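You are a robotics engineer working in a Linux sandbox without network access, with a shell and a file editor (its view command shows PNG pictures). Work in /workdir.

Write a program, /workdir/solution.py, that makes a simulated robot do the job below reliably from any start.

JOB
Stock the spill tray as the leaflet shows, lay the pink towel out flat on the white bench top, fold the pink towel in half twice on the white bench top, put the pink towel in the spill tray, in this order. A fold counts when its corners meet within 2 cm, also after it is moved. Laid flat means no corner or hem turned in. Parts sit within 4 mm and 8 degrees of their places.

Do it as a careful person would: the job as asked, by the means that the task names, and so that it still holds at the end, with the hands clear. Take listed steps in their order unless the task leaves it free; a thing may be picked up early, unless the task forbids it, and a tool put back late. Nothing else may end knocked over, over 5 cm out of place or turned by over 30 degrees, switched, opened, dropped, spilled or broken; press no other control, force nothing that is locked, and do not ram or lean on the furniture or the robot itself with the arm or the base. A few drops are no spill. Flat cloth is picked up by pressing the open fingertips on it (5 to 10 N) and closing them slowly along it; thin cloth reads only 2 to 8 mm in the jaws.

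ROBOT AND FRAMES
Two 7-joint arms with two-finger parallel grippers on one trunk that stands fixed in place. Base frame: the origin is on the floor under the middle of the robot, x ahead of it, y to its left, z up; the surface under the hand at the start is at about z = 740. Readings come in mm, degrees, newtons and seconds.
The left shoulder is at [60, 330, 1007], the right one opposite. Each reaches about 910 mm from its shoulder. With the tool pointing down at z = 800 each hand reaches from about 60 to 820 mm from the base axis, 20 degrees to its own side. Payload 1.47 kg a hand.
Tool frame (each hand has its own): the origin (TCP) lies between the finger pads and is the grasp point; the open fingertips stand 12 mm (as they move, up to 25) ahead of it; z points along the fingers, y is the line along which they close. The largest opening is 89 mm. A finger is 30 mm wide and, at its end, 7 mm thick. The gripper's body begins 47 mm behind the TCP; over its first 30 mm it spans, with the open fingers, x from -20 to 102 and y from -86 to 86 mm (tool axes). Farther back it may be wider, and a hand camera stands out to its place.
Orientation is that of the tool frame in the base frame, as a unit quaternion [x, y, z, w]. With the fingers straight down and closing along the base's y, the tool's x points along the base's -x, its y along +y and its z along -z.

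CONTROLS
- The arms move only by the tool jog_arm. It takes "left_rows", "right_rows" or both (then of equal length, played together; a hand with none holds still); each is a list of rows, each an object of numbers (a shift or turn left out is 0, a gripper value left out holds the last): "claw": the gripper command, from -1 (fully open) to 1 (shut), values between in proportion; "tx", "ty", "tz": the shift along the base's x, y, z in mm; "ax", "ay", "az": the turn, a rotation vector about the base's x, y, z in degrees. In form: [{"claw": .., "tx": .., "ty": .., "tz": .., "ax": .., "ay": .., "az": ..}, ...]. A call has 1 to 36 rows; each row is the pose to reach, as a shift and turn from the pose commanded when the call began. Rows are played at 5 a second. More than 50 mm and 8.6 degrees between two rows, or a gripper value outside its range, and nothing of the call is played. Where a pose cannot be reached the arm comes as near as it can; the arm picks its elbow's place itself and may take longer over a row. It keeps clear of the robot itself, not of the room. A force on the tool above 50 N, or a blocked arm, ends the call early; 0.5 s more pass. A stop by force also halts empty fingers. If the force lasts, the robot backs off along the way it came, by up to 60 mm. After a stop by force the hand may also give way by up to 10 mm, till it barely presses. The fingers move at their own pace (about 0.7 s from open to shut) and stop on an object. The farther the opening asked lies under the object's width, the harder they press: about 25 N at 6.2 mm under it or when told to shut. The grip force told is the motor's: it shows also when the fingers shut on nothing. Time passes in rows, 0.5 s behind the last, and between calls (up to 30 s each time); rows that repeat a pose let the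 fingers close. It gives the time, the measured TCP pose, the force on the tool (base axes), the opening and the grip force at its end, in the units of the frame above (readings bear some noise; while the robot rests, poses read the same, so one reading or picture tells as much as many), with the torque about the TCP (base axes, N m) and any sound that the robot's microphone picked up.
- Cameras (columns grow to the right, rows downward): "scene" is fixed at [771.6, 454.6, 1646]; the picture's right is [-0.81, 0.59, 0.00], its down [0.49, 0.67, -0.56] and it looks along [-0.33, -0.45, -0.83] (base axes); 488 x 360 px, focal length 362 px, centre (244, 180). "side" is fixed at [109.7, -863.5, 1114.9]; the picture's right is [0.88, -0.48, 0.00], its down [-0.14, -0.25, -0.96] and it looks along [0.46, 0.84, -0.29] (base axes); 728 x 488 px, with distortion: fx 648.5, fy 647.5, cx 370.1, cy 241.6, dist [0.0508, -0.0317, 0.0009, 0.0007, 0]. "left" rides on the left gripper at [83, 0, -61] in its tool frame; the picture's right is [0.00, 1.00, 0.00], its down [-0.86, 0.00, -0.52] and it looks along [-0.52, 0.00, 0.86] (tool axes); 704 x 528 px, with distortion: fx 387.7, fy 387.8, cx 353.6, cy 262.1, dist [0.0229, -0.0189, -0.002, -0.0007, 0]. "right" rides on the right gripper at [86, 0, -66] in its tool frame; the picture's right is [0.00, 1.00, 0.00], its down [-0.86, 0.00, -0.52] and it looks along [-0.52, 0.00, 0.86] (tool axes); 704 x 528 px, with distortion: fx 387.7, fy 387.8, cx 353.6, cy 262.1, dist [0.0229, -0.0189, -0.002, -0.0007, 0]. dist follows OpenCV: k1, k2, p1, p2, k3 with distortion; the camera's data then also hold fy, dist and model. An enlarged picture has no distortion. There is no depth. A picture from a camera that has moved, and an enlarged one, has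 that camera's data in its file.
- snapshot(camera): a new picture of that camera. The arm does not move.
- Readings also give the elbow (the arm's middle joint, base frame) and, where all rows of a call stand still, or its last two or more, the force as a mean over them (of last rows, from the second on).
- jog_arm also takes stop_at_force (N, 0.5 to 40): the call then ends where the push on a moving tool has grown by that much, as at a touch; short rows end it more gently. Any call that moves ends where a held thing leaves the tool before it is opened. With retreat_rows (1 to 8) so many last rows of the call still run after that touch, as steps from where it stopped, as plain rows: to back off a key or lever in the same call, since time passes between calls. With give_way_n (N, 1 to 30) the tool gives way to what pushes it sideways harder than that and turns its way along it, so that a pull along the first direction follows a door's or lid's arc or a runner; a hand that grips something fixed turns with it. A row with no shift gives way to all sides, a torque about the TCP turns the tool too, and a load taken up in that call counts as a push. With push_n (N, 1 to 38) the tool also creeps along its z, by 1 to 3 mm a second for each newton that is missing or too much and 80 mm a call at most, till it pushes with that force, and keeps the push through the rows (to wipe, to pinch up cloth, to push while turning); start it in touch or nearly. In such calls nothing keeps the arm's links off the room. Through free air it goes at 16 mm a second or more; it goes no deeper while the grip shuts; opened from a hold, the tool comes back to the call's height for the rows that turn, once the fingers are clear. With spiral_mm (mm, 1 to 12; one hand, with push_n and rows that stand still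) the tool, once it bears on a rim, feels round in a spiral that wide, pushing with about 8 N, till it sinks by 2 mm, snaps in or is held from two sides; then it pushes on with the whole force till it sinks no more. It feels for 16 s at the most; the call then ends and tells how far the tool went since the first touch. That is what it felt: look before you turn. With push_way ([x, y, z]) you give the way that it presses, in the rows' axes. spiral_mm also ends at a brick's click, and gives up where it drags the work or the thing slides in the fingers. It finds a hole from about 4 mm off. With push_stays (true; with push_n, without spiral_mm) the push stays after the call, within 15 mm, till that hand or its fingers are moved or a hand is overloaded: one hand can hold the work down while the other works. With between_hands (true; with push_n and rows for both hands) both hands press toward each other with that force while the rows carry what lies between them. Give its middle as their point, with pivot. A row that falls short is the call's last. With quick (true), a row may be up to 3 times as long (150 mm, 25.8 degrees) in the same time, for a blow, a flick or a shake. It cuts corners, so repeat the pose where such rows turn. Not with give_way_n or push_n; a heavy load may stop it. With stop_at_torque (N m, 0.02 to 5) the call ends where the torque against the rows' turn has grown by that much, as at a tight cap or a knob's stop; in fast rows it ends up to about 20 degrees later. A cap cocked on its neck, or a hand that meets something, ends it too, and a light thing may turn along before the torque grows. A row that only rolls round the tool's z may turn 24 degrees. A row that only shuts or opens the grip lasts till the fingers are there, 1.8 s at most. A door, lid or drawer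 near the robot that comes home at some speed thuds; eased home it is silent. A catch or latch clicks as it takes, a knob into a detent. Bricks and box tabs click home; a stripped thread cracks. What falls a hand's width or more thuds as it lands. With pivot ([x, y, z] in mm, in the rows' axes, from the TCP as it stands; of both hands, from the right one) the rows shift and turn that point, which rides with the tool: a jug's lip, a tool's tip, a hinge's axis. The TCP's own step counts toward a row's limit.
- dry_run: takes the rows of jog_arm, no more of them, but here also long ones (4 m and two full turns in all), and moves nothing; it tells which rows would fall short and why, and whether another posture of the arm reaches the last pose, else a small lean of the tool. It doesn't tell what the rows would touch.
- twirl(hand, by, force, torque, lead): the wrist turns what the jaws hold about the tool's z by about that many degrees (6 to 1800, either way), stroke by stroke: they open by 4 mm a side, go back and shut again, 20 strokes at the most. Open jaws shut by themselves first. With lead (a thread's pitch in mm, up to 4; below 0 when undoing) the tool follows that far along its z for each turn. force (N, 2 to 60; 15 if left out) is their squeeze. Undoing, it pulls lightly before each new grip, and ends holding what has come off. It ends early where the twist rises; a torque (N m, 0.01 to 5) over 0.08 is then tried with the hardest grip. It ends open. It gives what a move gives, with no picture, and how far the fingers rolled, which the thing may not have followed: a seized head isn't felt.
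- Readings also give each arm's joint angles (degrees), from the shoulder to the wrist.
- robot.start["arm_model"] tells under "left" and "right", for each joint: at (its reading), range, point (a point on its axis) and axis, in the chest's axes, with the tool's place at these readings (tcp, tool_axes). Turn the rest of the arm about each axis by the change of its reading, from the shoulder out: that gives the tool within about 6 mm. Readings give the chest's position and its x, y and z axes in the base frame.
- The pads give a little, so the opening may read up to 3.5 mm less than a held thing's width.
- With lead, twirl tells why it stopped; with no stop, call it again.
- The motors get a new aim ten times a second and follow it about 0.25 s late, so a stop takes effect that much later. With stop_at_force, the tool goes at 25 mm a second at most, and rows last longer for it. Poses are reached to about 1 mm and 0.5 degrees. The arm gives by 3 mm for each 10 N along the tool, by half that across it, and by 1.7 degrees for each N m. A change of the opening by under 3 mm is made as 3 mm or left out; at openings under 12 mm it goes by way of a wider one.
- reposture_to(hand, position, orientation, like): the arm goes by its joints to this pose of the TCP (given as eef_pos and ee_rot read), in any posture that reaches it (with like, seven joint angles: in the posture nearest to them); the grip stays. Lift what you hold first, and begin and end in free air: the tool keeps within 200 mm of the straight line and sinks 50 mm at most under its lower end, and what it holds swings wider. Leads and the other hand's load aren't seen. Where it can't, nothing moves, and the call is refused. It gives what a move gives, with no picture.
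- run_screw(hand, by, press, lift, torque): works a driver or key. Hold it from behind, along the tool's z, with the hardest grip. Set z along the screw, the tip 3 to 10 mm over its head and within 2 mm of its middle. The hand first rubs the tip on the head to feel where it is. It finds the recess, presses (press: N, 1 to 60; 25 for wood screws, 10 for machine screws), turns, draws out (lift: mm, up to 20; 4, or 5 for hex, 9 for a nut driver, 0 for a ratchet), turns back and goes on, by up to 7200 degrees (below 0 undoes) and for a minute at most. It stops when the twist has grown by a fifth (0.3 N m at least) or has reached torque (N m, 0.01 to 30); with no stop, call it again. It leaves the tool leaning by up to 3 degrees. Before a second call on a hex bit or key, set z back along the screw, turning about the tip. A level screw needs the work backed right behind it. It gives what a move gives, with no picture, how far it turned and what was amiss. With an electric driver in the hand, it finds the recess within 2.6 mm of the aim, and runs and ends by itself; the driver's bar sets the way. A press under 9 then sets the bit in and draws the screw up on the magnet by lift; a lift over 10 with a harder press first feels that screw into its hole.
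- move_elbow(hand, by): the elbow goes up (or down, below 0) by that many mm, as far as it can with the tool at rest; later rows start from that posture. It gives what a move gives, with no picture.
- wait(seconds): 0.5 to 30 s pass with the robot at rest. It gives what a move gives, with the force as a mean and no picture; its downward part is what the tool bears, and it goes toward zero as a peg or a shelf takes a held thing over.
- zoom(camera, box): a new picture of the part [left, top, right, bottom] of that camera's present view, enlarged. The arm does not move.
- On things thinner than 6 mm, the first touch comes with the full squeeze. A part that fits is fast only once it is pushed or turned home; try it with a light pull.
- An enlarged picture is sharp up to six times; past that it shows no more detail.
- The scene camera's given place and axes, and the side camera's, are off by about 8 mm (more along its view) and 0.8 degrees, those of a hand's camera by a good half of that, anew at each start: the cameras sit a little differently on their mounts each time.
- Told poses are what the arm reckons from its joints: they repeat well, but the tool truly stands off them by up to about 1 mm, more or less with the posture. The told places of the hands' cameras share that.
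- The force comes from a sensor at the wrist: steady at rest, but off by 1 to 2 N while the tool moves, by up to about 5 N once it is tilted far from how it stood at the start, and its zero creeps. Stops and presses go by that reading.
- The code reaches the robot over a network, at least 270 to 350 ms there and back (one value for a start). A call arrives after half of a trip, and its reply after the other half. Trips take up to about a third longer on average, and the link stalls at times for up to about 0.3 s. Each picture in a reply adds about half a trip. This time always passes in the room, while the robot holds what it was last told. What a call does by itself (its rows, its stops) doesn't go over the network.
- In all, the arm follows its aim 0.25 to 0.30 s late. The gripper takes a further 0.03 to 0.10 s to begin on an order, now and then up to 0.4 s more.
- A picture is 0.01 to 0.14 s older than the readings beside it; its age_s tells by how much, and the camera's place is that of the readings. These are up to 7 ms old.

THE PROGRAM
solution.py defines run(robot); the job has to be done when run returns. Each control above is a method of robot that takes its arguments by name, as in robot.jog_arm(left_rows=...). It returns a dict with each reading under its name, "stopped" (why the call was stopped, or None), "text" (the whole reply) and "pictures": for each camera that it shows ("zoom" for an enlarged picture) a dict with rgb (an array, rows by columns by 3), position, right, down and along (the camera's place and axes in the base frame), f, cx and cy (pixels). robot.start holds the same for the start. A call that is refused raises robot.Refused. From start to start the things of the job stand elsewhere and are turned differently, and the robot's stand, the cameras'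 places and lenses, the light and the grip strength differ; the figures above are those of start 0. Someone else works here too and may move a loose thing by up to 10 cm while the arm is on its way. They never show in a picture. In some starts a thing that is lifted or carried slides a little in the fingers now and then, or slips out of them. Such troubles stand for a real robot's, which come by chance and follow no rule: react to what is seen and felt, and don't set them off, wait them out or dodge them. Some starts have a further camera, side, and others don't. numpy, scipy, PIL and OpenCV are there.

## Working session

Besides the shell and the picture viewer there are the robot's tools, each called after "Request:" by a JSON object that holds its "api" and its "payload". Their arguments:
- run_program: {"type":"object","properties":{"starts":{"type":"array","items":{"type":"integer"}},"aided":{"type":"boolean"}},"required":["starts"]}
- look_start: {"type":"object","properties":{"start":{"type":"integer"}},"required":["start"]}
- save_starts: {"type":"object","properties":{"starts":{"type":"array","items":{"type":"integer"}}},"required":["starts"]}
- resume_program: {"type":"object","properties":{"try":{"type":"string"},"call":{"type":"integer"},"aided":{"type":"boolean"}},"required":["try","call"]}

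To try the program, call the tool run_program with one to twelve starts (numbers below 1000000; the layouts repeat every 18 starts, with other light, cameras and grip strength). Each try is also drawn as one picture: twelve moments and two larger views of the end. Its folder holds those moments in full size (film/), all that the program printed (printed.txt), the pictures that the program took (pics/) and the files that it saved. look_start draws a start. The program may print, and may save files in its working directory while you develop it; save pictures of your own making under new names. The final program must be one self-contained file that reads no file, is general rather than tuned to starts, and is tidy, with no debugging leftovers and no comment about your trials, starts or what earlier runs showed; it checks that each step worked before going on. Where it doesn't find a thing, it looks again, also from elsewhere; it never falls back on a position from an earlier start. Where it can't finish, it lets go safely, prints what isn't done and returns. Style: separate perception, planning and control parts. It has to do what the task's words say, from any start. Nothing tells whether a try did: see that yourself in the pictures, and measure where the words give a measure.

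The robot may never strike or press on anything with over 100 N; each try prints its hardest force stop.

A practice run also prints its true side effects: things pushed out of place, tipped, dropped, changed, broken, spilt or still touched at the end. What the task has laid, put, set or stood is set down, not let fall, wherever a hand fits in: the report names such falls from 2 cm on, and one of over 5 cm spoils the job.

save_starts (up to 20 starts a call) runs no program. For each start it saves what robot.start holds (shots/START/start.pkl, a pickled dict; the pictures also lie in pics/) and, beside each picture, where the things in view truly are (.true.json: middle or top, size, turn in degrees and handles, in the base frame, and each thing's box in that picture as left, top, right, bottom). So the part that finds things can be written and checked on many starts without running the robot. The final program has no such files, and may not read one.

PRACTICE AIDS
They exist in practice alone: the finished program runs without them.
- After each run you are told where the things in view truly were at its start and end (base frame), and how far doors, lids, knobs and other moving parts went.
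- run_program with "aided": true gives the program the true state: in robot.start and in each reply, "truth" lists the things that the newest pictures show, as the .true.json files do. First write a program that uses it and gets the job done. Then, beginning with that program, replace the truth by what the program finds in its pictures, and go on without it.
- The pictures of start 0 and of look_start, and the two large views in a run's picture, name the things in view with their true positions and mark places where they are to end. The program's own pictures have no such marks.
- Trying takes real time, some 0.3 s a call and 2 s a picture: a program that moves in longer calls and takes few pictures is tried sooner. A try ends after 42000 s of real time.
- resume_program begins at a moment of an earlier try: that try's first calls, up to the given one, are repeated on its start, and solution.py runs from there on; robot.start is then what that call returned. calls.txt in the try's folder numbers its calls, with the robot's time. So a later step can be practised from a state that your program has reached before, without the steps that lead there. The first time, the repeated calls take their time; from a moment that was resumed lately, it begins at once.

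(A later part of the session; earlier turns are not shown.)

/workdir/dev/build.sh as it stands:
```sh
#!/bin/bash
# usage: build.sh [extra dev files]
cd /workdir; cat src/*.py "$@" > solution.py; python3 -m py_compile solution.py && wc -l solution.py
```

```bash
cd /workdir && cat dev/x_spy.py dev/x_towel.py dev/x_var.py dev/x_loop.py dev/x_all.py dev/res.sh dev/v12.sh dev/lasts.sh dev/x_res.py dev/sq.py
```

```text
import pickle, time, traceback
np.set_printoptions(suppress=True, linewidth=200, precision=1)
class Spy:
    """Development wrapper: keeps the truth and the pictures."""
    def __init__(self, robot):
        self._r=robot; self.start=robot.start; self.Refused=robot.Refused; self.T={}; self.n=0; self.data=[]; self.reading=robot.start; self.rig=None; self.real={}; self.t0=time.time()
        self._note(robot.start)
    def _note(self,r):
        for t in r.get('truth',[]):
            if 'centre' in t: self.T[t['name']]=t
    def __getattr__(self,name):
        def f(**k):
            t0=time.time(); r=getattr(self._r,name)(**k); self.n+=1; self._note(r); self.real[name]=self.real.get(name,0)+time.time()-t0
            if 'left_eef_pos' in r: self.reading=r
            if r.get('stopped'): print('  [%d] stopped: %s'%(self.n,r['stopped'][:90]))
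            for c,p in r.get('pictures',{}).items():
                cam=k.get('camera',c)
                self.data.append(dict(tag=str(self.n),cam=cam,pic=p,truth=r.get('truth',[]),white=None if self.rig is None else self.rig.whites.get(cam),mount=None if self.rig is None or cam not in HANDS else self.rig.mounts[cam].copy(),reading={a:b for a,b in self.reading.items() if a not in('pictures','truth','text')}))
            return r
        return f
    def dump(self): print('REAL',round(time.time()-self.t0),{k:round(v) for k,v in self.real.items()},len(self.data),'pics'); pickle.dump(self.data,open('data.pkl','wb'))
    def err(self,name,place,period=360):
        t=self.T.get(name)
        return None if t is None or place is None else '%s %.1f z%d tilt%d'%((place.xy-t['centre'][:2]).round(1),wrap(place.yaw-t['yaw'],period),t['foot_top_z'][0],t['tilt'])
    def ferr(self,item,f):
        t=self.T.get(item.name)
        return None if t is None or f is None else '%s %.1f %s | z%d tilt%d'%((item_middle(item,f)-t['centre']).round(1),0 if item.is_round else wrap(f.yaw-t['yaw'],90),'up' if f.is_upright else 'LYING %d'%f.yaw,t['foot_top_z'][0],t['tilt'])
def trace(spy,obj,name,show=lambda r,*a,**k:r):
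    f=getattr(obj,name) if not isinstance(obj,dict) else obj[name]
    def g(*a,**k):
        r=f(*a,**k); print('  [%d t%d] %s'%(spy.n,spy.reading['time'],name),show(r,*a,**k)); return r
    if isinstance(obj,dict): obj[name]=g
    else: setattr(obj,name,g)
def trace_stock(spy,w,st):
    def inh(it):
        t=spy.T.get(it.name); return t and ((w.rig.pose('right').to_local(t['centre'])-[0,0,it.grip_height-it.height/2]).round(1),t['tilt'])
    trace(spy,st,'measure',lambda r,h,it:(h,it.name[:8],spy.ferr(it,r)))
    trace(spy,st,'search',lambda r,it:spy.ferr(it,w.world.loose.get(it)))
    trace(spy,st,'take',lambda r,it,g,fp:(g.hand,r is not None,'lean',round(norm(g.pose.lean)),fp))
    trace(spy,st,'relay',lambda r,it,g:spy.ferr(it,w.world.loose.get(it)))
    trace(spy,st,'as_held',lambda r,it,g:((r.held.pos-g.held.pos).round(1),'true',inh(it)))
    trace(spy,st,'insert',lambda r,it,g:(r,(w.rig.pose('right').pos-pocket_pose(w.world,it).pos).round(1)))
    trace(spy,st.seat.__func__.__globals__,'refine_tray',lambda r,*a:spy.err('spill tray',r))
    trace(spy,st.seat.__func__.__globals__,'fit_tray',lambda r,*a,**k:round(float(r[2]),2))
    trace(spy,st,'make_room')
    f=w.rig.follow
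    def follow(paths,*a,**k):
        r=f(paths,*a,**k)
        if r==FELL_SHORT: print('  [%d] FELL SHORT'%spy.n,{h:(w.rig.pose(h).pos.round(),p[-1].pos.round(),round(p[-1].yaw),w.rig.reading[h+'_joint angles']) for h,p in paths.items()},[b for a,b in w.rig.reading.items() if 'reach' in a])
        return r
    w.rig.follow=follow
def do_stock(spy,w):
    st=Stocker(w); trace_stock(spy,w,st)
    w.survey()
    print('mounts',{h:w.rig.mounts[h].round(2).tolist() for h in HANDS},'tray',spy.err('spill tray',w.world.tray),'leaf',spy.err('leaflet',w.world.leaflet),w.world.front_x,w.rig.reading['time'])
    for it,p in w.world.loose.items(): print('  ',it.name,spy.ferr(it,p))
    for it in KIT:
        st.stock(it); print('STOCKED',it.name,spy.ferr(it,w.world.pocket(it)),w.rig.reading['time'],spy.n)
    print('STATE',[[*map(float,p.xy.round(1)),round(float(p.yaw),1)] for p in (w.world.tray,w.world.leaflet)]+[w.world.front_x,[w.rig.mounts[h].round(2).tolist() for h in HANDS],[[round(float(x),3) for x in w.rig.whites[h]] for h in HANDS]])
def corners(spy): return np.array(spy.T['pink towel']['own_corners']) if 'pink towel' in spy.T else np.zeros((4,3))
def tinfo(spy):
    t=spy.T.get('pink towel')
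    if not t: return ''
    c=corners(spy); d=np.linalg.norm(c[:,None,:2]-c[None,:,:2],axis=2)
    return 'open %.2f top %d z%s d01,12,23,30,02,13 %s'%(t['lies_open'],t['top_z'],(c[:,2]-743).astype(int).tolist(),[int(d[a,b]) for a,b in((0,1),(1,2),(2,3),(3,0),(0,2),(1,3))])
def rel(spy,way):
    """folded once: top corner minus bottom corner (out, along +y), near -y first; twice: L2..L4 minus L1 (out, toward the loose edge)"""
    c=corners(spy); A=np.array([way,across(way)]).T
    if np.ptp(c[:,:2]@A,axis=0).max()<120:
        order=ORDER or list(np.argsort(c[:,2])); c=c[order]; A[:,1]*=np.sign((c[:,:2].mean(0)-spy.T['pink towel']['centre'][:2])@A[:,1])
        d=np.linalg.norm(c[:,None,:2]-c[None,:,:2],axis=2).max()
        return ' REL %s z%s max %d'%(((c[1:,:2]-c[0,:2])@A).round().astype(int).tolist(),(c[:,2]-c[0,2]).astype(int).tolist(),d)
    A[:,1]*=np.sign(A[1,1]); i=np.argsort(c[:,1]); r=[sorted(i[k:k+2],key=lambda j:BOTTOM.index(j) if BOTTOM else c[j,2]) for k in(0,2)]
    ORDER[:]=[r[1][0],r[1][1],r[0][1],r[0][0]]
    return ' REL %s'%np.array([(c[b,:2]-c[a,:2])@A for a,b in r]).round().astype(int).tolist()
ORDER=[]; BOTTOM=[]
def which(spy,xy):
    d=np.linalg.norm(corners(spy)[:,:2]-xy[:2],axis=1); return '%d@%d'%(d.argmin(),d.min())
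def trace_towel(spy,w,f):
    H=f.hands; G=f.finish.__func__.__globals__
    inwell=lambda r:outside_by(w.world.well,r.middle)[0]<0
    def obs(r,folds=0,*a):
        if folds==0: BOTTOM[:]=list(np.argsort(-corners(spy)[:,0]))
        c=r.corners(); sides=np.linalg.norm(np.roll(c,-1,0)-c,axis=1)
        return 'f%d cover %.2f mid %s ang %d sides %s mis %s dbt %s | %s'%(folds,r.cover,r.middle.astype(int),wrap(bearing(c[1]-c[0])-90,180),sides.round().astype(int),np.array(r.misfit(TOWEL_SHAPES[folds][0])).round().astype(int),np.sort([t.doubt for t in r.tips()])[:4].max(initial=0).round(1),tinfo(spy)[:18 if folds else 999]+(rel(spy,-f.fold_faces)+(' well %.0f %s'%(outside_by(w.world.well,r.outline).max(),(w.world.tray.to_local(r.middle)-WELL_CENTRE).round()) if inwell(r) else '') if folds else ''))
    trace(spy,H,'observe',obs)
    g=H.pinch
    def pinch(poses,pn):
        tags={h:which(spy,p.pos) for h,p in poses.items()}
        try: g(poses,pn)
        except Mishap: print('  [%d] take FAILED'%spy.n,tags,{h:w.rig.pose(h).pos.round() for h in poses}); raise
        print('  [%d] take'%spy.n,tags,{h[0]:w.rig.opening(h) for h in poses})
    H.pinch=pinch
    p0=w.rig.press
    def press(hands,*a):
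        p0(hands,*a)
        if min(w.rig.opening(h) for h in hands)<3 or len(hands)==1: print('  [%d] press'%spy.n,{h[0]:(w.rig.opening(h),w.rig.pose(h).pos[2],w.rig.force(h)[2]) for h in hands})
    w.rig.press=press
    trace(spy,H,'stretch',lambda r,room,hold,span:('span',round(r),'side',hold.side))
    pl=w.rig.play
    def play(paths,ops,**k):
        pl(paths,ops,**k)
        if ops[-1]==0: print('  [%d] scoop'%spy.n,{h[0]:(w.rig.opening(h),round(w.rig.force(h)[2],1)) for h in paths})
    w.rig.play=play
    def local(sps):
        out={}
        for h,sp in sps.items():
            c=corners(spy); c=c[np.argsort(np.linalg.norm(c[:,:2]-sp.pos[:2],axis=1))[:2 if f.folds==0 else 4]]
            if f.folds: c=corners(spy)[ORDER]
            else: c=c[np.argsort(c[:,2])]
            out[h[0]]=np.c_[(c[:,:2]-sp.pos[:2])@np.array([sp.way,across(sp.way)]).T,c[:,2]-743].round().astype(int).tolist()
        return str(out if f.folds==0 else out['r']).replace(' ','')
    spy.local=local
    trace(spy,H,'follow_edge',lambda r,cloth,sps,*a:({h[0]:r[h].round().tolist() for h in r},local({h:sps[h].shifted(r[h]) for h in r})))
    lg=H.let_go
    def let_go(sps,steps):
        print('  [%d] before release'%spy.n,local(sps),w.rig.force('right').round()); lg(sps,steps); print('  [%d] after release'%spy.n,local(sps))
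    H.let_go=let_go
    sc=H.scoop
    def scoop(cloth,sp):
        print('  [%d] unscooped'%spy.n,local({'right':sp})); sp=sc(cloth,sp); print('  [%d] scooped'%spy.n,local({'right':sp})); spy.hang=sp; return sp
    H.scoop=scoop; spy.hang=None
    trace(spy,f,'shake_out',lambda r,*a:''); trace(spy,f,'recover',lambda r,*a:'')
    c0=H.carry
    def carry(paths,*a):
        try: c0(paths,*a)
        except Mishap: print('  [%d] carry LOST'%spy.n,{h[0]:(w.rig.opening(h),w.rig.pose(h).pos.round(),p[-1].pos.round()) for h,p in paths.items()}); raise
        if spy.hang is not None and len(paths)==1:
            p=w.rig.pose('right'); sp=spy.hang; spy.hang=None; way=turn2(p.yaw-sp.yaw)@sp.way; c=corners(spy)[ORDER]-p.to_base([0,0,25])
            print('  [%d] hanging'%spy.n,str(np.c_[c[:,:2]@np.array([way,across(way)]).T,c[:,2]].round().astype(int).tolist()).replace(' ',''),'lean',(p.lean@np.array([way,across(way)]).T).round())
    H.carry=carry
def do_towel(spy,w,more=lambda *a:0):
    f=Folder(w); trace_towel(spy,w,f); G=f.finish.__func__.__globals__; G['MOST_GOES']=15
    more(spy,w,f); p0=f.put_in_tray
    def put(*a):
        r=p0(*a)
        if r: f.spread=lambda *a:1/0
        return r
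    f.put_in_tray=put
    f.finish(); print('DONE',spy.n,tinfo(spy))
def snap(rig,point,half=110,cams=('side','scene')):
    for cam in cams:
        if cam not in FIXED:
            try: FIXED[cam]=View(rig.robot._r.snapshot(camera=cam)['pictures'][cam],np.ones(3))
            except Exception: FIXED[cam]=None
        v=FIXED[cam]
        if v is None: continue
        px=v.project(np.array(point,float)); r=half/v.pixel_size(point); h,w_=v.rgb.shape[:2]
        box=[max(px[0]-r*1.3,0),max(px[1]-r,0),min(px[0]+r*1.3,w_),min(px[1]+r,h)]
        if box[2]-box[0]>10 and box[3]-box[1]>10: rig.call('zoom',camera=cam,box=[int(b) for b in box]); return
FIXED={}
def closeup(w,hand,point,outward,elev,dist=230,half=55):
    rig=w.rig; point=np.array(point,float)
    eye=point+dist*at_height(outward*np.cos(np.radians(elev)),np.sin(np.radians(elev)))
    lean=max(90-elev-35,0); p=Pose(eye,wound(hand,eye,bearing(-outward)),-lean*outward); p=replace(p,pos=eye-p.axes@CAMERA_IN_TOOL)
    if not can_take(hand,p) or not Room(w.world).fits({hand:[p]},89): print('  cannot view',hand,elev,p.pos.round(),round(p.yaw)); return
    w.park(OTHER[hand])
    if abs(rig.pose(hand).yaw-p.yaw)>100 or rig.is_at(hand,parking(hand)): w.swing_over(hand,p)
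    rig.move(hand,p,opening=89); v=rig.look(hand); px=v.project(point); r=max(half/v.pixel_size(point),44)
    rig.call('zoom',camera=hand,box=[int(b) for b in (px[0]-r*4/3,px[1]-r,px[0]+r*4/3,px[1]+r)])
SECONDS=4200
BASE=dict(FOLDS=FOLDS,LAY=LAY)
def vary(G,rng):
    a=float(rng.choice([0,6,10])); g=float(rng.choice([25,30])); flat=int(rng.integers(2)); lean=int(rng.choice([38,48])); back=int(rng.integers(2))
    F=BASE['FOLDS']
    G['FOLDS']=(replace(F[0],aside=a,gathered=g),replace(F[1],take=(-3,5,0,44.),pinch=Pinch(44.,9.,2,3.5),gathered=36-a/2) if flat else replace(F[1],gathered=25-a/2))
    G['SCOOP']=((15,60,lean,62),(15,5.3+(lean-38)*0.09,lean,62),(-14,5.3+(lean-38)*0.09,lean,62))
    G['CLAMP']=tuple((-14,5.8+(lean-38)*0.09,lean,o) for o in np.arange(58.0,SHUT-1,-4))
    G['LAY']=BASE['LAY'] if not back else ((-255,225,0,SHUT),(-255,182,0,SHUT),(-205,165,0,SHUT),(-165,132,-10,SHUT),(-120,98,-15,SHUT),(-70,60,-15,SHUT),(-38,36,-10,SHUT),(-24,22,5,SHUT))
    return dict(a=a,g=g,flat=flat,lean=lean,back=back)
def record(spy,w,f,cloth,kind,elevs):
    for xy in f.loose_corners(cloth):
        way=-f.fold_faces; out=unit(way+across(way)*np.sign((xy-cloth.middle)@across(way))); p=at_height(xy-8*out,742+5*f.folds)
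        for el in elevs:
            pl=peering(Room(w.world),p,out,el)
            if pl is None: print('  cannot peer',el); continue
            hand,pose=pl; w.park(OTHER[hand])
            if norm(w.rig.pose(hand).pos-pose.pos)>150: w.swing_over(hand,pose)
            w.rig.move(hand,pose,opening=89); v=w.rig.look_closely(hand,p,55)
            if v is None: print('  out of view',el)
            else: spy.data[-1].update(kind=kind,el=el,xy=xy,out=out,way=way,order=list(ORDER),outline=cloth.outline,cycle=PAR['n'])
PAR={'n':0}
def cycle(spy,w,f,vary,seconds):
    H=f.hands; G=f.finish.__func__.__globals__; rng=np.random.default_rng(int(abs(w.world.tray.xy[0])*1000))
    while time.time()-spy.t0<seconds:
        cloth=H.observe(f.folds or 0)
        if f.folds: f.notes=[(c,SURE) for c in f.loose_corners(cloth)]
        was=f.folds
        if was==1 and cloth.is_doubled and PAR['n']==1: record(spy,w,f,cloth,'strip',(35,))
        if f.folds is None or not cloth.has_folds(f.folds): f.folds=0 if cloth.has_folds(0) else None
        if was and not f.folds: print('  REJECTED',was)
        if f.folds==2:
            w.world.tray=w.find_tray(); intray=outside_by(w.world.well,cloth.middle)[0]<0
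            record(spy,w,f,cloth,'tray' if intray else 'bench',(35,65))
            if intray: f.folds=None
        if f.folds==0: PAR['n']+=1; print('PAR',PAR['n'],vary(G,rng))
        room=Room(w.world)
        try:
            step={0:f.fold,1:f.fold,2:f.put_in_tray}.get(f.folds)
            if step is None or not step(room,cloth):
                if step: print('  NO PLAN',f.folds)
                f.folds=None; f.spread(room,cloth)
        except (Mishap,spy.Refused) as e: print('  MISHAP',e); f.recover(room)
def run(robot):
    import sys; sys.stdout=open('log.txt','w',buffering=1)
    spy=Spy(robot); w=Worker(spy); spy.rig=w.rig
    try:
        do_stock(spy,w); print('TOWEL from',spy.n); spy.data=[]; f=Folder(w); trace_towel(spy,w,f); cycle(spy,w,f,vary,SECONDS)
    except Exception: traceback.print_exc(file=sys.stdout)
    spy.dump()
def stats(spy,w,f):
    rig=w.rig; H=f.hands; S={}
    def local(sp):
        c=corners(spy)[ORDER]; A=np.array([sp.way,across(sp.way)]).T; return ((c[:,:2]-sp.pos[:2])@A).round().astype(int).tolist()
    trace(spy,H,'follow_end',lambda r,cloth,sp:(r.round().tolist(),local(sp.shifted(r))[:2]))
    c0=H.carry
    def carry(paths,*a):
        if f.folds==1 and len(paths.get('right',[]))==len(TURN_OVER):
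            c0({h:p[:3] for h,p in paths.items()},*a); rig.look('right'); rig.look('left'); c0({h:p[3:] for h,p in paths.items()},*a)
        else: c0(paths,*a)
    H.carry=carry
    l0=H.let_go
    def let_go(sp,*a):
        if f.folds: rig.look('right'); held=local(sp['right'])
        l0(sp,*a)
        if f.folds: rig.look('right'); print('   held',held,'laid',local(sp['right']))
    H.let_go=let_go
def run(robot):
    import sys; sys.stdout=open('log.txt','w',buffering=1)
    spy=Spy(robot); w=Worker(spy); spy.rig=w.rig
    try:
        do_stock(spy,w); print('TOWEL from',spy.n); spy.data=[]; do_towel(spy,w,stats)
        for h in HANDS: w.park(h)
    except Exception: traceback.print_exc(file=sys.stdout)
    spy.dump()
#!/bin/bash
# res.sh run "python lines to run with spy,w,rig,f"  -> builds a program that resumes with that run's known state
cd /workdir
{ echo "STATE=$(grep -h '^STATE' runs/$1/log.txt | head -1 | cut -c7-)"
cat <<'PY'
def run(robot):
    import sys; sys.stdout=open('log.txt','w',buffering=1)
    spy=Spy(robot); w=Worker(spy); spy.rig=rig=w.rig; print('STATE',STATE)
    w.world=World(Place(np.array(STATE[0][:2]),STATE[0][2]),Place(np.array(STATE[1][:2]),STATE[1][2]),STATE[2],None,{},list(KIT))
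    rig.mounts.update({'left':np.array(STATE[3][0]),'right':np.array(STATE[3][1])})
    rig.whites.update({h:np.float32(x) for h,x in zip(HANDS,STATE[4])} if len(STATE)>4 else {})
    w.world.towel=rectangle((200,300),(STATE[2]+200,100))
    f=Folder(w); trace_towel(spy,w,f)
    try:
PY
echo "${2:-f.finish()}" | sed 's/^/        /'
cat <<'PY'
        print('DONE',spy.n,tinfo(spy))
    except Exception: traceback.print_exc(file=sys.stdout)
    spy.dump()
PY
} > dev/x_res.py
dev/build.sh dev/x_spy.py dev/x_towel.py dev/x_carry.py dev/x_res.py
#!/bin/bash
# v12.sh "changes to fold 1" "changes to fold 2" [more code]
cd /workdir; dev/res.sh 048_start10 "f.folds=0; G=f.finish.__func__.__globals__; G['FOLDS']=(replace(FOLDS[0],$1),replace(FOLDS[1],$2)); print('VAR $1 | $2')
f.fold(Room(w.world),f.hands.observe(0))
f.fold(Room(w.world),f.hands.observe(1)); c=f.hands.observe(2)
$3" >/dev/null
#!/bin/bash
cd /workdir; for r in $(ls runs | tail -$1); do echo $r; grep -v '^  File\|^    [a-z]\|^Traceb\|^STATE\|\^\^\|~~\|^REAL\|^DONE\|observe f0' runs/$r/log.txt | sed 's/cover.*sides//; s/dbt.*top/top/; s/np.float64//g' | cut -c1-200; done
STATE=[[550.7, -401.3, 25.6], [872.0, -298.0, -94.0], 320.0, [[-0.03, 0.05, 0.72, 4.08, -1.68, 1.58], [0.05, -0.0, 0.27, -3.92, -1.69, -9.37]], [[1.019, 1.005, 0.978], [1.002, 0.998, 1.0]]]
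def run(robot):
    import sys; sys.stdout=open('log.txt','w',buffering=1)
    spy=Spy(robot); w=Worker(spy); spy.rig=rig=w.rig; print('STATE',STATE)
    w.world=World(Place(np.array(STATE[0][:2]),STATE[0][2]),Place(np.array(STATE[1][:2]),STATE[1][2]),STATE[2],None,{},list(KIT))
    rig.mounts.update({'left':np.array(STATE[3][0]),'right':np.array(STATE[3][1])})
    rig.whites.update({h:np.float32(x) for h,x in zip(HANDS,STATE[4])} if len(STATE)>4 else {})
    w.world.towel=rectangle((200,300),(STATE[2]+200,100))
    f=Folder(w); trace_towel(spy,w,f)
    try:
        H=f.hands; f.folds=0
        for take in [(3,5,8,32.),(3,5,8,36.),(3,5,8,40.),(3,5,12,36.),(3,5,4,36.),(3,5,16,36.),(3,5,10,28.),(-3,5,0,58.)]:
            c=H.observe(0); fold=replace(FOLDS[0],take=take,pinch=Pinch(take[3],7.,1,1.0)); st,_,_=folding(Room(w.world),c,fold); print('VAR',take)
            try: st=H.take_edge(c,st,fold)
            except Mishap: continue
            rig.follow(stepping(st,[(-25,50,8,SHUT)]),70); print('   ',spy.local(st),[rig.opening(h) for h in HANDS])
            for h in HANDS: rig.call('zoom',camera=h,box=[232,150,472,420])
            rig.follow(stepping(st,[(-25,10,8,SHUT)]),70); H.release(HANDS,70)
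        print('DONE',spy.n,tinfo(spy))
    except Exception: traceback.print_exc(file=sys.stdout)
    spy.dump()
"""sq.py runs : one compact line per start of the towel steps"""
import re,sys,glob
for run in [r for a in sys.argv[1:] for r in sorted(glob.glob('/workdir/runs/'+a),key=lambda r:int(r.split('start')[1]))]:
    log=open(run+'/log.txt').read(); out=[]
    for l in log[log.find('STATE'):].splitlines():
        m=re.search(r'\[(\d+) t\d+\] observe f(\d) cover (\S+).*sides \[(.*?)\] mis \[(.*?)\] dbt (\S+)',l)
        if m:
            rel=re.search(r'REL (.*)',l); c=float(m[3])
            out.append('\n   @%s f%s %s %s'%(m[1],m[2],','.join(m[4].split()),re.sub(r'z\[.*?\]|well.*| ',lambda m:'W' if m[0][0]=='w' else '',rel[1]).replace('],[','|').replace('[[','').replace(']]',' ') if rel else '') if m[2]!='0' else '@%s:%s'%(m[1],m[3][1:] if c<1 else m[3])+('')); continue
        m=re.search(r'take( FAILED)? \{(.*?)\}',l)
        if m: out.append(('FAIL' if m[1] else '')+'['+' '.join(re.findall(r"'(\d@\d+)'",m[2]))+']'); continue
        m=re.search(r"stretch \('span', (\d+), 'side', (\S)",l)
        if m: out.append('s'+m[1]+('-' if m[2]=='-' else '+')); continue
        if l.startswith('PAR'): out.append(re.sub(r"[' :,]|\.0\b",'',l.split(' ',2)[2]))
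        elif re.match('  (REJECTED|NO PLAN|cannot|out of)',l): out.append(l.strip())
        elif 'follow_end' in l: out.append('fe'+l.split('],',1)[1].replace(' ',''))
        elif 'shake_out' in l: out.append('T')
        elif 'LOST' in l: out.append('LOST'+''.join(re.findall(r"'(\w)': \(0\.",l)))
        elif 'scoop' in l and ' t' in l: out.append('scoop'+l.split('scoop')[1].split(',')[0][2:])
        elif re.search(r"press \{'\w': \(0\.",l): out.append('miss')
        elif re.search('Error|Trouble|Refused|DONE',l) and not l.startswith('  '): out.append(l[:60] if 'DONE' not in l else 'DONE')
    print(run.split('start')[1]+':',*out)
```

```bash
cd /workdir && cat src/p_bench.py && sed -n 1,175p src/h_plan.py && dev/build.sh
```

```text
# ======================================================================================
# The job: getting about and looking round
# ======================================================================================

def parking(hand):
    return Pose(np.array([340.0, 480.0 * SIDE[hand], HIGH_Z]), 200.0 * SIDE[hand])


class Worker:
    """Joins the rig and what is known of the bench."""

    def __init__(self, robot):
        self.rig = Rig(robot)
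        self.world = World()

    def go(self, hand, goal, opening=None, load=None, but=()):
        """Take a hand to a pose, clear of all that is known. Returns why it stopped early, or None."""
        self.park(OTHER[hand])
        if load is None and self.rig.pose(hand).pos[2] > HIGH_Z - 10:
            self.swing_over(hand, goal)
        for last_try in (False, True):
            waypoints = route(hand, self.rig.pose(hand), goal, self.world, max(opening or 0.0, self.rig.opening(hand)),
                              load, but)
            stopped = self.rig.move(hand, *waypoints, opening=opening, speed=220.0 if load is None else 110.0)
            if stopped != FELL_SHORT or last_try:
                return stopped
            self.swing_over(hand, goal)

    def swing_over(self, hand, goal, elbow_out=False):
        """Come to high above a pose, in the arm's easiest posture."""
        self.rise(hand)
        self.rig.reposture(hand, drawn_in(hand, goal.at_z(max(HIGH_Z, goal.pos[2]))), elbow_out)

    def rise(self, hand):
        pose = self.rig.pose(hand)
        if pose.pos[2] < HIGH_Z - 10:
            self.rig.move(hand, drawn_in(hand, pose.at_z(min(pose.pos[2] + 100, HIGH_Z))),
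                          drawn_in(hand, pose.at_z(HIGH_Z)))

    def park(self, hand):
        if not self.rig.is_at(hand, parking(hand)):
            self.rise(hand)
            self.rig.reposture(hand, parking(hand))

    def look_from_above(self, hand, pose):
        self.park(OTHER[hand])
        self.rise(hand)
        if self.rig.is_at(hand, parking(hand)) or self.rig.move(hand, pose, opening=FULL_OPENING):
            self.rig.reposture(hand, pose)
        if self.rig.opening(hand) < FULL_OPENING - 5:
            self.rig.grip({hand: FULL_OPENING})
        return self.rig.look(hand)

    def find_tray(self):
        """The tray's rough place, seen from above; the scene camera tells where to look first."""
        hint = self.world.tray or spot_tray(self.rig.look("scene"))
        spots = ([hint.xy] if hint else []) + [np.array([480.0, y]) for y in (-300.0, -30.0, -560.0)]
        for _ in range(7):
            xy = spots.pop(0) if spots else np.array([480.0, -300.0])
            middle = at_height(xy, TRAY_TOP)
            view = self.look_from_above("right", viewing("right", middle, 430, middle_yaw("right", middle), slant=25))
            tray = spot_tray(view)
            if tray is not None and norm(tray.xy - xy) < 50:
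                return fit_tray([view], tray, hiding=replace(self.world, tray=tray).stocked_solids())[0]
            if tray is not None:
                spots.insert(0, tray.xy)
        raise Trouble("the tray was not found")

    def calibrate_right(self):
        """See the tray from all round with the right hand, which gives its place and the camera's mount."""
        for _ in range(3):
            tray = self.find_tray()
            middle = at_height(tray.xy, TRAY_TOP)
            views = [self.look_from_above("right", viewing("right", middle, height,
                                                           middle_yaw("right", middle) + turn, aside, slant))
                     for turn, height, aside, slant in ((-125, 420, 110, 20), (-45, 350, -90, 18),
                                                        (45, 430, -120, 24), (125, 350, 90, 18))]
            places = [place for place in (spot_tray(view, tray) for view in views) if place is not None]
            if len(places) < 3:
                continue
            rough = Place(np.median([p.xy for p in places], 0),
                          tray.yaw + np.median([wrap(p.yaw - tray.yaw) for p in places]))
            tray, mount, share = fit_tray(views, rough, free_mount=True)
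            if share > 0.5:
                self.world.tray, self.rig.mounts["right"] = tray, mount
                return views
        raise Trouble("the tray could not be measured")

    def calibrate_left(self):
        """The left camera's mount, from the tray's known place."""
        middle = at_height(self.world.tray.xy, TRAY_TOP)
        views = [self.look_from_above("left", aiming("left", middle + shift, middle, twist, slant))
                 for shift, twist, slant in (([-30, 260, 330], 22, 20), ([-90, 170, 290], -22, 20))]
        rough = spot_tray(views[-1], self.world.tray)
        if rough is not None and norm(rough.xy - self.world.tray.xy) < 22:
            _, mount, share = fit_tray(views, self.world.tray, place_doubt=0.0, free_mount=True)
            if share > 0.45:
                self.rig.mounts["left"] = mount
                return views
        return None

    def survey(self):
        """Calibrate the hand cameras and find everything on the bench."""
        for hand in HANDS:
            self.park(hand)
        for _ in range(3):
            views = self.calibrate_right()
            more = self.calibrate_left()
            if more:
                break
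        else:
            raise Trouble("the left camera could not be calibrated")
        views += more + self.sweep("left") + [self.rig.look("scene")]
        self.world.leaflet = spot_leaflet(views, self.world.tray)
        self.world.front_x = spot_front_edge(views[:-1], self.world.tray)
        if self.world.leaflet is None or self.world.front_x is None:
            raise Trouble("the leaflet or the bench's edge was not found")
        self.note_things(views)

    def sweep(self, hand):
        """Pictures of a hand's half of the bench."""
        views = []
        for y in (170.0, 460.0):
            pos = np.array([540.0, SIDE[hand] * y, 1130.0])
            views.append(self.look_from_above(hand, drawn_in(hand, Pose(pos, SIDE[hand] * 270.0))))
        return views

    def note_things(self, views, items=KIT, fallen=False):
        """Take the towel and these items to be where most of the pictures agree that they are."""
        world = self.world
        cloths = [cloth for cloth in map(spot_cloth, views) if cloth is not None and cloth.is_whole]
        if cloths:
            world.towel = hull_of(cloths[0].outline)
        for item in items:
            votes = [(score ** 3 * (1.0 if view.hand_pose else 0.5), index, frame) for index, view in enumerate(views)
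                     for score, frame in spot_item(view, item, world.levels_at, fallen)[:3] if score > 0.55]
            support = [weight + sum({i: w for w, i, f in reversed(votes) if norm(f.pos - frame.pos) < 40}.values())
                       for weight, _, frame in votes]
            if votes:
                world.loose[item] = votes[int(np.argmax(support))][2]

# ======================================================================================
# Planning: what is where, reach and clearance
# ======================================================================================

SHOULDER = {hand: np.array([60.0, 330.0 * SIDE[hand], 1007.0]) for hand in HANDS}
ARM_SPAN = (150.0, 634.0)
WRIST_BEHIND_TCP, WRIST_OFFSET = 247.0, 76.0
CAMERA_IN_TOOL = np.array([85.0, 0.0, -63.0])
HIGH_Z = 1100.0
ROOM_TO_SLIDE = 30.0


@dataclass
class World:
    """What is known of the things on the bench."""
    tray: Place = None
    leaflet: Place = None
    front_x: float = None
    towel: np.ndarray = None
    loose: dict = field(default_factory=dict)
    stocked: list = field(default_factory=list)

    @property
    def well(self):
        return self.tray.to_base(rectangle(WELL_SIZE, WELL_CENTRE))

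    def pocket(self, item):
        """The item's pose when it is seated."""
        return Frame(self.tray.to_base([item.pocket_x, POCKET_Y, TRAY_FLOOR]), turn3(self.tray.yaw * UP))

    def stocked_solids(self):
        return [self.pocket(item).to_base(item_solid(item)) for item in self.stocked]

    def solids(self, but=(), towel=True, tray=True):
        found = [frame.to_base(item_solid(item)) for item, frame in self.loose.items() if item not in but]
        found += self.stocked_solids() + [self.leaflet.to_base(leaflet_solid())]
        if tray:
            found += tray_parts(self.tray)
        if towel and self.towel is not None:
            found.append(prism(self.towel, BENCH_Z, BENCH_Z + 60))
        return found

    def levels_at(self, xy):
        """The heights at which a thing about here could rest; none if it is off the bench or out of reach."""
        if (xy[0] < self.front_x - 25 or min(norm(xy - SHOULDER[hand][:2]) for hand in HANDS) > 880
                or outside_by(rectangle(LEAFLET_FOOT), self.leaflet.to_local(xy))[0] < -15):
            return []
        on_tray = self.tray.to_local(xy)
        if outside_by(rectangle(TRAY_SIZE), on_tray)[0] < 0:
            return [TRAY_FLOOR] + [TRAY_TOP] * int(on_tray[1] > 35)
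        if self.towel is not None and outside_by(self.towel, xy)[0] < -15:
            return [BENCH_Z, BENCH_Z + 20, BENCH_Z + 40]
        return [BENCH_Z]


class Obstacles:
    def __init__(self, solids):
        self.faces = [np.unique(ConvexHull(solid).equations.round(4), axis=0) for solid in solids]

    def gap(self, points):
        """The least distance from these points to any obstacle, or a little less."""
        points = np.reshape(points, (-1, 3))
        return min((float((points @ f[:, :3].T + f[:, 3]).max(1).min()) for f in self.faces), default=np.inf)


class Relief:
    """How high a point has to be, over each spot of the bench, to keep a margin from all that stands there."""

    def __init__(self, solids, margin=18.0):
        self.grid = LevelMap((-200, -1100), (1300, 1100), margin / 3)
        self.tops = np.full(self.grid.points.shape[:2], BENCH_Z + margin)
        disc = cv2.getStructuringElement(cv2.MORPH_ELLIPSE, (7, 7))
        for solid in solids:
            near = cv2.dilate(self.grid.fill(hull_of(solid[:, :2])).astype(np.uint8), disc) > 0
            faces = ConvexHull(solid).equations
            faces = faces[faces[:, 2] > 0.1]
            tops = ((margin - faces[:, 3] - self.grid.points[near] @ faces[:, :2].T) / faces[:, 2]).min(1)
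            self.tops[near] = np.maximum(self.tops[near], tops)

    def lift(self, points):
        """How far these points have to rise, all together, to be clear."""
        cells = np.clip(np.round(self.grid.to_cells(points)).astype(int), 0, np.array(self.tops.shape[::-1]) - 1)
        return float((self.tops[cells[..., 1], cells[..., 0]] - points[..., 2]).max())


def block(xs, ys, zs, spacing=15.0):
    axes = [np.linspace(low, high, int(np.ceil(abs(high - low) / spacing)) + 1) for low, high in (xs, ys, zs)]
    return np.stack(np.meshgrid(*axes), -1).reshape(-1, 3)


def hand_points(opening):
    """Points that fill a hand, in its tool frame."""
    half = opening / 2
    parts = [block((-20, 20), (-half - 42, half + 42), (-77, -47)), block((60, 104), (-24, 24), (-85, -47)),
             block((-65, 65), (-65, 65), (-300, -90), 33.0)]
    for side in (-1, 1):
        parts.append(block((-15, 15), (side * half, side * (half + 11)), (-20, fingertip_lead(opening))))
        parts.append(block((-15, 15), (side * half, side * (half + 26)), (-47, -25)))
    return np.vstack(parts)


def in_reach(hand, pose):
    fingers = pose.axes[:, 2]
    to_shoulder = SHOULDER[hand] - (pose.pos - WRIST_BEHIND_TCP * fingers)
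    along = to_shoulder @ fingers
    span = np.hypot(along, norm(to_shoulder - along * fingers) - WRIST_OFFSET)
    return ARM_SPAN[0] < span < ARM_SPAN[1]


def middle_yaw(hand, xy):
    """The yaw at which the wrist has the most play."""
    return bearing(np.asarray(xy)[:2] - SHOULDER[hand][:2]) + SIDE[hand] * 172.0


def wound(hand, xy, yaw):
    """This yaw as the wrist would count it at that place."""
    return middle_yaw(hand, xy) + wrap(yaw - middle_yaw(hand, xy))


def can_take(hand, pose):
    return in_reach(hand, pose) and abs(pose.yaw - middle_yaw(hand, pose.pos)) < 152.0


def route(hand, start, goal, world, opening, load=None, but=()):
    """Waypoints from one pose to another: up, across at the lowest clear height, and down.

    A load is kept high enough to slide in the fingers, over the bench, and round tall things if that is not far.
    """
    relief = Relief(world.solids(but))
    shares = np.linspace(0, 1, 41)
    turned = [start.toward(goal, share).axes for share in shares]
    offsets = np.array([hand_points(opening) @ axes.T for axes in turned])
    if load is not None:
        offsets = np.hstack([offsets, [load @ axes.T - ROOM_TO_SLIDE * UP for axes in turned]])
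    way = (goal.pos - start.pos)[:2]
    best = (np.inf, None)
    for aside in (0,) if load is None else (0, 50, -50, 100, -100, 160, -160, 220, -220):
        via = start.toward(goal, 0.5).shifted(aside * across(unit(way)))
        track = np.array([np.interp(shares, [0, 0.5, 1], [start.pos[k], via.pos[k], goal.pos[k]]) for k in (0, 1)]).T
        z = relief.lift(offsets + at_height(track, 0.0)[:, None])
        cost = 5 * z + np.hypot(norm(way), 2 * aside)
        if cost < best[0] and (aside == 0 or in_reach(hand, via.at_z(z)) and via.pos[0] > world.front_x + 50):
            best = (cost, [pose.at_z(max(z, pose.pos[2])) for pose in (start, via, goal)])
    return [drawn_in(hand, pose) for pose in best[1]] + [goal]


def drawn_in(hand, pose):
    """The pose, moved level toward the shoulder until the arm reaches it."""
    way = unit((SHOULDER[hand] - pose.pos)[:2])
    for shift in np.arange(0.0, 400.0, 5.0):
        if in_reach(hand, pose.shifted(shift * way)):
            return pose.shifted(shift * way)
    return pose


def viewing(hand, point, height, yaw, aside=0.0, slant=17.0):
    """A pose whose camera is that high over the point and has it in the clear part of its picture."""
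    forward = heading(yaw)
    eye = np.asarray(point)[:2] - height * np.tan(np.radians(slant)) * forward + aside * across(forward)
    pos = at_height(eye + CAMERA_IN_TOOL[0] * forward, point[2] + height + CAMERA_IN_TOOL[2])
    return drawn_in(hand, Pose(pos, wound(hand, pos, yaw)))


def aiming(hand, pos, point, twist=0.0, slant=17.0):
    """A pose at pos that leans toward a far point, to have it in the clear part of its picture."""
    way = np.asarray(point) - pos
    lean = max(np.degrees(np.arctan2(norm(way[:2]) + 60.0, 60.0 - way[2])) - slant, 0.0)
    return drawn_in(hand, Pose(np.array(pos, float), wound(hand, pos, bearing(way) + twist), lean * unit(way[:2])))


# ======================================================================================
# Planning: moving the items
# ======================================================================================

2579 solution.py
```

```bash
cd /workdir && sed -n 1,125p src/a_geometry.py | grep -v '^$' && grep -n "TOWEL" src/b_things.py && cat dev/show.py dev/zs.py && cat dev/x_carry.py | head -30
```

```text
"""Stock the spill tray, spread the pink towel, fold it twice and put it in the tray.
Parts: geometry, perception, planning, control, and the job that ties them together.
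Units are mm, degrees and newtons, in the robot's base frame.
"""
import itertools
from dataclasses import dataclass, field, replace
import cv2
import numpy as np
from scipy import ndimage
from scipy.optimize import least_squares
from scipy.spatial import ConvexHull, cKDTree
from scipy.spatial.transform import Rotation
# ======================================================================================
# Geometry
# ======================================================================================
BENCH_Z = 740.0
HANDS = ("left", "right")
SIDE = {"left": 1.0, "right": -1.0}
OTHER = {"left": "right", "right": "left"}
FINGERS_DOWN = np.diag([-1.0, 1.0, -1.0])
UP = np.array([0.0, 0.0, 1.0])
class Trouble(Exception):
    """A step could not be done."""
def heading(degrees):
    return np.array([np.cos(np.radians(degrees)), np.sin(np.radians(degrees))])
def bearing(vector):
    return float(np.degrees(np.arctan2(vector[1], vector[0])))
def wrap(angle, period=360.0):
    return (angle + period / 2) % period - period / 2
def norm(vector):
    return float(np.linalg.norm(vector))
def unit(vector):
    return np.asarray(vector, float) / max(norm(vector), 1e-9)
def across(vector):
    return np.array([-vector[1], vector[0]])
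def turn2(degrees):
    c, s = heading(degrees)
    return np.array([[c, -s], [s, c]])
def turn3(rotvec_degrees):
    return Rotation.from_rotvec(np.radians(rotvec_degrees)).as_matrix()
def turn_onto(first, second):
    """The smallest turn that takes one direction onto another."""
    axis = np.cross(first, second)
    return turn3(unit(axis) * np.degrees(np.arctan2(norm(axis), first @ second)))
def at_height(xy, z):
    """Plane points, one or many, raised to the height z."""
    xy = np.asarray(xy, float)[..., :2]
    return np.concatenate([xy, np.broadcast_to(np.asarray(z, float)[..., None], xy.shape[:-1] + (1,))], -1)
def rectangle(size, centre=(0.0, 0.0)):
    return np.array([[-1, -1], [1, -1], [1, 1], [-1, 1]]) * np.asarray(size, float) / 2 + centre
def circle(diameter, centre=(0.0, 0.0), count=32):
    return heading(np.arange(count) * 360.0 / count).T * diameter / 2 + centre
def outside_by(polygon, points):
    """Signed distance of plane points from a convex, anticlockwise polygon (below 0 inside)."""
    points = np.atleast_2d(points)[:, :2]
    edges = np.roll(polygon, -1, 0) - polygon
    offsets = points[:, None] - polygon[None]
    share = np.clip((offsets * edges).sum(-1) / np.maximum((edges ** 2).sum(-1), 1e-9), 0, 1)
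    distance = np.linalg.norm(offsets - share[..., None] * edges, axis=-1).min(1)
    inside = (edges[:, 0] * offsets[..., 1] - edges[:, 1] * offsets[..., 0] >= 0).all(1)
    return np.where(inside, -distance, distance)
@dataclass(frozen=True)
class Place:
    """Where a thing stands on the bench."""
    xy: np.ndarray
    yaw: float = 0.0
    def to_base(self, local):
        local = np.asarray(local, float)
        return np.concatenate([local[..., :2] @ turn2(self.yaw).T + self.xy, local[..., 2:]], -1)
    def to_local(self, points):
        points = np.asarray(points, float)
        return np.concatenate([(points[..., :2] - self.xy) @ turn2(self.yaw), points[..., 2:]], -1)
class Rigid:
    """Something with a place, pos, and its own axes, the columns of axes."""
    def to_base(self, local):
        return np.asarray(local, float) @ self.axes.T + self.pos
    def to_local(self, points):
        return (np.asarray(points, float) - self.pos) @ self.axes
    def relative(self, frame):
        return Frame(self.to_local(frame.pos), self.axes.T @ frame.axes)
    def carrying(self, frame):
        return Frame(self.to_base(frame.pos), self.axes @ frame.axes)
57:TOWEL_LONG, TOWEL_SHORT, TOWEL_LAYER = 376.0, 276.0, 6.0
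"""show.py cols scale run:tag,tag ..."""
import sys;sys.path.insert(0,'/workdir/dev')
from montage import *
ims=[]
for a in sys.argv[3:]:
    run,tags=a.split(':'); d=pickle.load(open(f'/workdir/runs/{run}/data.pkl','rb')); es=[]
    for t in tags.split(','):
        if '-' in t: lo,hi=map(int,t.split('-')); es+=[x for x in d if lo<=int(x['tag'])<=hi]
        else: es+=[x for x in d if int(x['tag'])>=int(t)][:1]
    for e in es:
        im=e['pic']['rgb'][...,::-1].copy(); cv2.putText(im,f"{run[-7:]} {e['tag']} {e['cam']}",(5,25),0,0.8,(0,0,255),2); ims.append(im)
cv2.imwrite('/workdir/view/a.png',mont(ims,int(sys.argv[1]),float(sys.argv[2])))
"""zs.py cols scale runs: the zoom pictures"""
import sys,glob;sys.path.insert(0,'/workdir/dev')
from montage import *
ims=[]
for run in sorted(r for p in sys.argv[3:] for r in glob.glob('/workdir/runs/'+p)):
    for e in pickle.load(open(run+'/data.pkl','rb')):
        if e['pic']['f']>700:
            im=e['pic']['rgb'][...,::-1].copy(); cv2.putText(im,f"{run[-7:]} {e['tag']} {e['cam']}",(5,25),0,0.8,(0,0,255),2); ims.append(im)
cv2.imwrite('/workdir/view/a.png',mont(ims,int(sys.argv[1]),float(sys.argv[2])))
def watch(spy,w,f,on=True):
    rig=w.rig; H=f.hands; G=f.finish.__func__.__globals__
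    trace(spy,H,'follow_end',lambda r,*a:(r,corners(spy).round().tolist()))
    l0=H.let_go
    def let_go(sp,*a):
        p=np.mean([s.pos for s in sp.values()],0)-at_height(50*list(sp.values())[0].way,-30)
        if on and f.folds: rig.look('right'); print('   held',corners(spy).round().tolist(),[s.pos.round().tolist() for s in sp.values()])
        l0(sp,*a)
        if on and f.folds: snap(rig,p,130)
    H.let_go=let_go
    c0=H.carry
    def carry(*a):
        try: c0(*a)
        except Mishap: print([l for l in rig.reading['text'].splitlines() if 'reach' in l or 'joint ang' in l or 'ft_force' in l]); raise
    H.carry=carry
def steps(f,n,folds=0,faces=None):
    f.folds=folds; f.fold_faces=None if faces is None else np.array(faces,float)
    for _ in range(n):
        cloth=f.hands.observe(f.folds); print('   has_folds',f.folds,cloth.has_folds(f.folds))
        if not {0:f.fold_once,1:f.fold_again,2:f.put_in_tray}[f.folds](Room(f.world),cloth): print('NO PLAN'); return
    f.hands.observe(f.folds)
def pinches(spy,w,f,variants):
    rig=w.rig; H=f.hands; G=f.finish.__func__.__globals__
    for take,push in variants:
        room=Room(w.world); room.fits=lambda *a,**k:True
        cloth=H.observe(1); starts,goals=second_fold(room,cloth)
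        P={h:s.pose(*take) for h,s in starts.items()}
        H.approach(P); op=take[3]
        rig.follow({h:[p.shifted(20*UP),p] for h,p in P.items()},100,openings=dict.fromkeys(P,op))
        rig.press(P,[op]*6+list(np.arange(op-4,11.9,-4))+[0.]*4,push); rig.grip(dict.fromkeys(P,0.))
```

```bash
cd /workdir && cp -r src /tmp/src_083 && dev/res.sh 048_start10 "H=f.hands
for push,turn,shift in [(3,45,(0,0)),(3,-45,(0,0)),(3,90,(0,0)),(3,-90,(0,60)),(3,0,(-30,-100))]:
    c=H.observe(0); xy=c.middle; p=Pose(at_height(xy,BENCH_Z+TOWEL_LAYER+fingertip_lead(89)),middle_yaw('left',xy)-turn/2); print('VAR',push,turn,shift)
    H.approach({'left':p}); rig.move('left',p.shifted(6*UP),speed=150)
    n=24; r=rig.call('jog_arm',push_n=push,left_rows=[{'tz':0.}]*10+[{'az':turn*(k+1)/n,'tx':shift[0]*(k+1)/n,'ty':shift[1]*(k+1)/n} for k in range(n)]); print(rig.force('left'),rig.pose('left').pos-p.pos)
    H.leave(['left'])
H.observe(0)"
```

```text
2810 solution.py
```

Request:
{"api": "resume_program", "payload": {"try": "048_start10", "call": 335, "aided": true}}

```text
start 10: the program ran to its end; ended at 877 s after 44 calls; force stops 0; side effects: none; picture: runs/084_start10/film.png
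truly, at the start (base frame, mm): spill tray middle [552.0, -402.0, 756.0], turned 26.0 degrees; disinfectant bottle middle [763.0, 202.0, 796.0], turned -31.0 degrees; absorbent shaker middle [660.0, 171.0, 785.0], turned 12.0 degrees; glove pack middle [433.0, 369.0, 782.0], turned -27.0 degrees; waste bag roll middle [824.0, 286.0, 787.0], turned -118.0 degrees; wipe pack middle [688.0, 39.0, 777.0], turned -21.0 degrees; pink towel middle [449.0, -66.0, 760.0], its own corners [[476.0, -41.0, 743.0], [507.0, -177.0, 743.0], [361.0, -170.0, 743.0], [433.0, -14.0, 794.0]], 32% lying open; white bench top top [678.0, -130.0, 740.0], turned -90.0 degrees; spill tray top [566.0, -433.0, 744.0], turned 26.0 degrees
truly, at the end (base frame, mm): spill tray middle [552.0, -402.0, 756.0], turned 26.0 degrees; disinfectant bottle middle [423.0, -354.0, 800.0], turned -64.0 degrees; absorbent shaker middle [472.0, -332.0, 789.0], turned -24.0 degrees; glove pack middle [517.0, -309.0, 786.0], turned -154.0 degrees; waste bag roll middle [554.0, -291.0, 791.0], turned -152.0 degrees; wipe pack middle [596.0, -272.0, 781.0], turned -65.0 degrees; pink towel middle [451.0, 106.0, 748.0], its own corners [[499.0, 299.0, 745.0], [612.0, -9.0, 747.0], [342.0, -71.0, 743.0], [309.0, 236.0, 743.0]], 76% lying open; white bench top top [678.0, -130.0, 740.0], turned -90.0 degrees; spill tray top [566.0, -433.0, 744.0], turned 26.0 degrees
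```

```bash
cd /workdir && r=$(ls runs | tail -1); echo $r; grep -v STATE runs/$r/log.txt | cut -c1-170
```

```text
084_start10
  [2 t761] observe f0 cover 1.02 mid [506 133] ang 0 sides [375 273 377 276] mis [3 9 1] dbt 0.0 | open 1.00 top 747 z[2, 4, 0, 0] d01,12,23,30,02,13 [373, 275, 376, 274,
VAR 3 45 (0, 0)
[0.7 0.4 3.1] [ 0.8  0.1 -1.3]
  [10 t782] observe f0 cover 0.84 mid [508 130] ang 16 sides [367 242 314 275] mis [62 35 20] dbt 0.0 | open 0.83 top 778 z[0, 4, 0, 0] d01,12,23,30,02,13 [311, 241, 369,
VAR 3 -45 (0, 0)
[0.4 0.  3. ] [-0.8 -0.3 -1.3]
  [18 t805] observe f0 cover 0.92 mid [502 134] ang 8 sides [349 273 340 274] mis [36 21 13] dbt 0.0 | open 0.91 top 773 z[2, 4, 0, 0] d01,12,23,30,02,13 [336, 274, 349, 
VAR 3 90 (0, 0)
[0.6 0.  2.8] [ 0.8  1.3 -0.3]
  [26 t828] observe f0 cover 0.74 mid [508 131] ang 36 sides [308 274 264 273] mis [112  43  25] dbt 0.0 | open 0.73 top 780 z[0, 4, 0, 0] d01,12,23,30,02,13 [262, 274, 3
VAR 3 -90 (0, 60)
[ 0.9 -0.5  2.7] [-0.8 59.3  0.1]
  [34 t852] observe f0 cover 0.72 mid [478 185] ang 20 sides [202 244 344 276] mis [174  45  35] dbt 0.0 | open 0.72 top 803 z[3, 4, 0, -1] d01,12,23,30,02,13 [343, 246, 
VAR 3 0 (-30, -100)
[0.5 1.4 3.1] [-29.6 -99.2  -1.1]
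  [44 t876] observe f0 cover 0.77 mid [451 101] ang 6 sides [307 275 329 200] mis [76 29 11] dbt 0.0 | open 0.76 top 784 z[2, 4, 0, 0] d01,12,23,30,02,13 [328, 277, 308, 
DONE 44 open 0.76 top 784 z[2, 4, 0, 0] d01,12,23,30,02,13 [328, 277, 308, 200, 401, 389]
REAL 179 {'jog_arm': 166, 'snapshot': 6, 'reposture_to': 7} 7 pics
```

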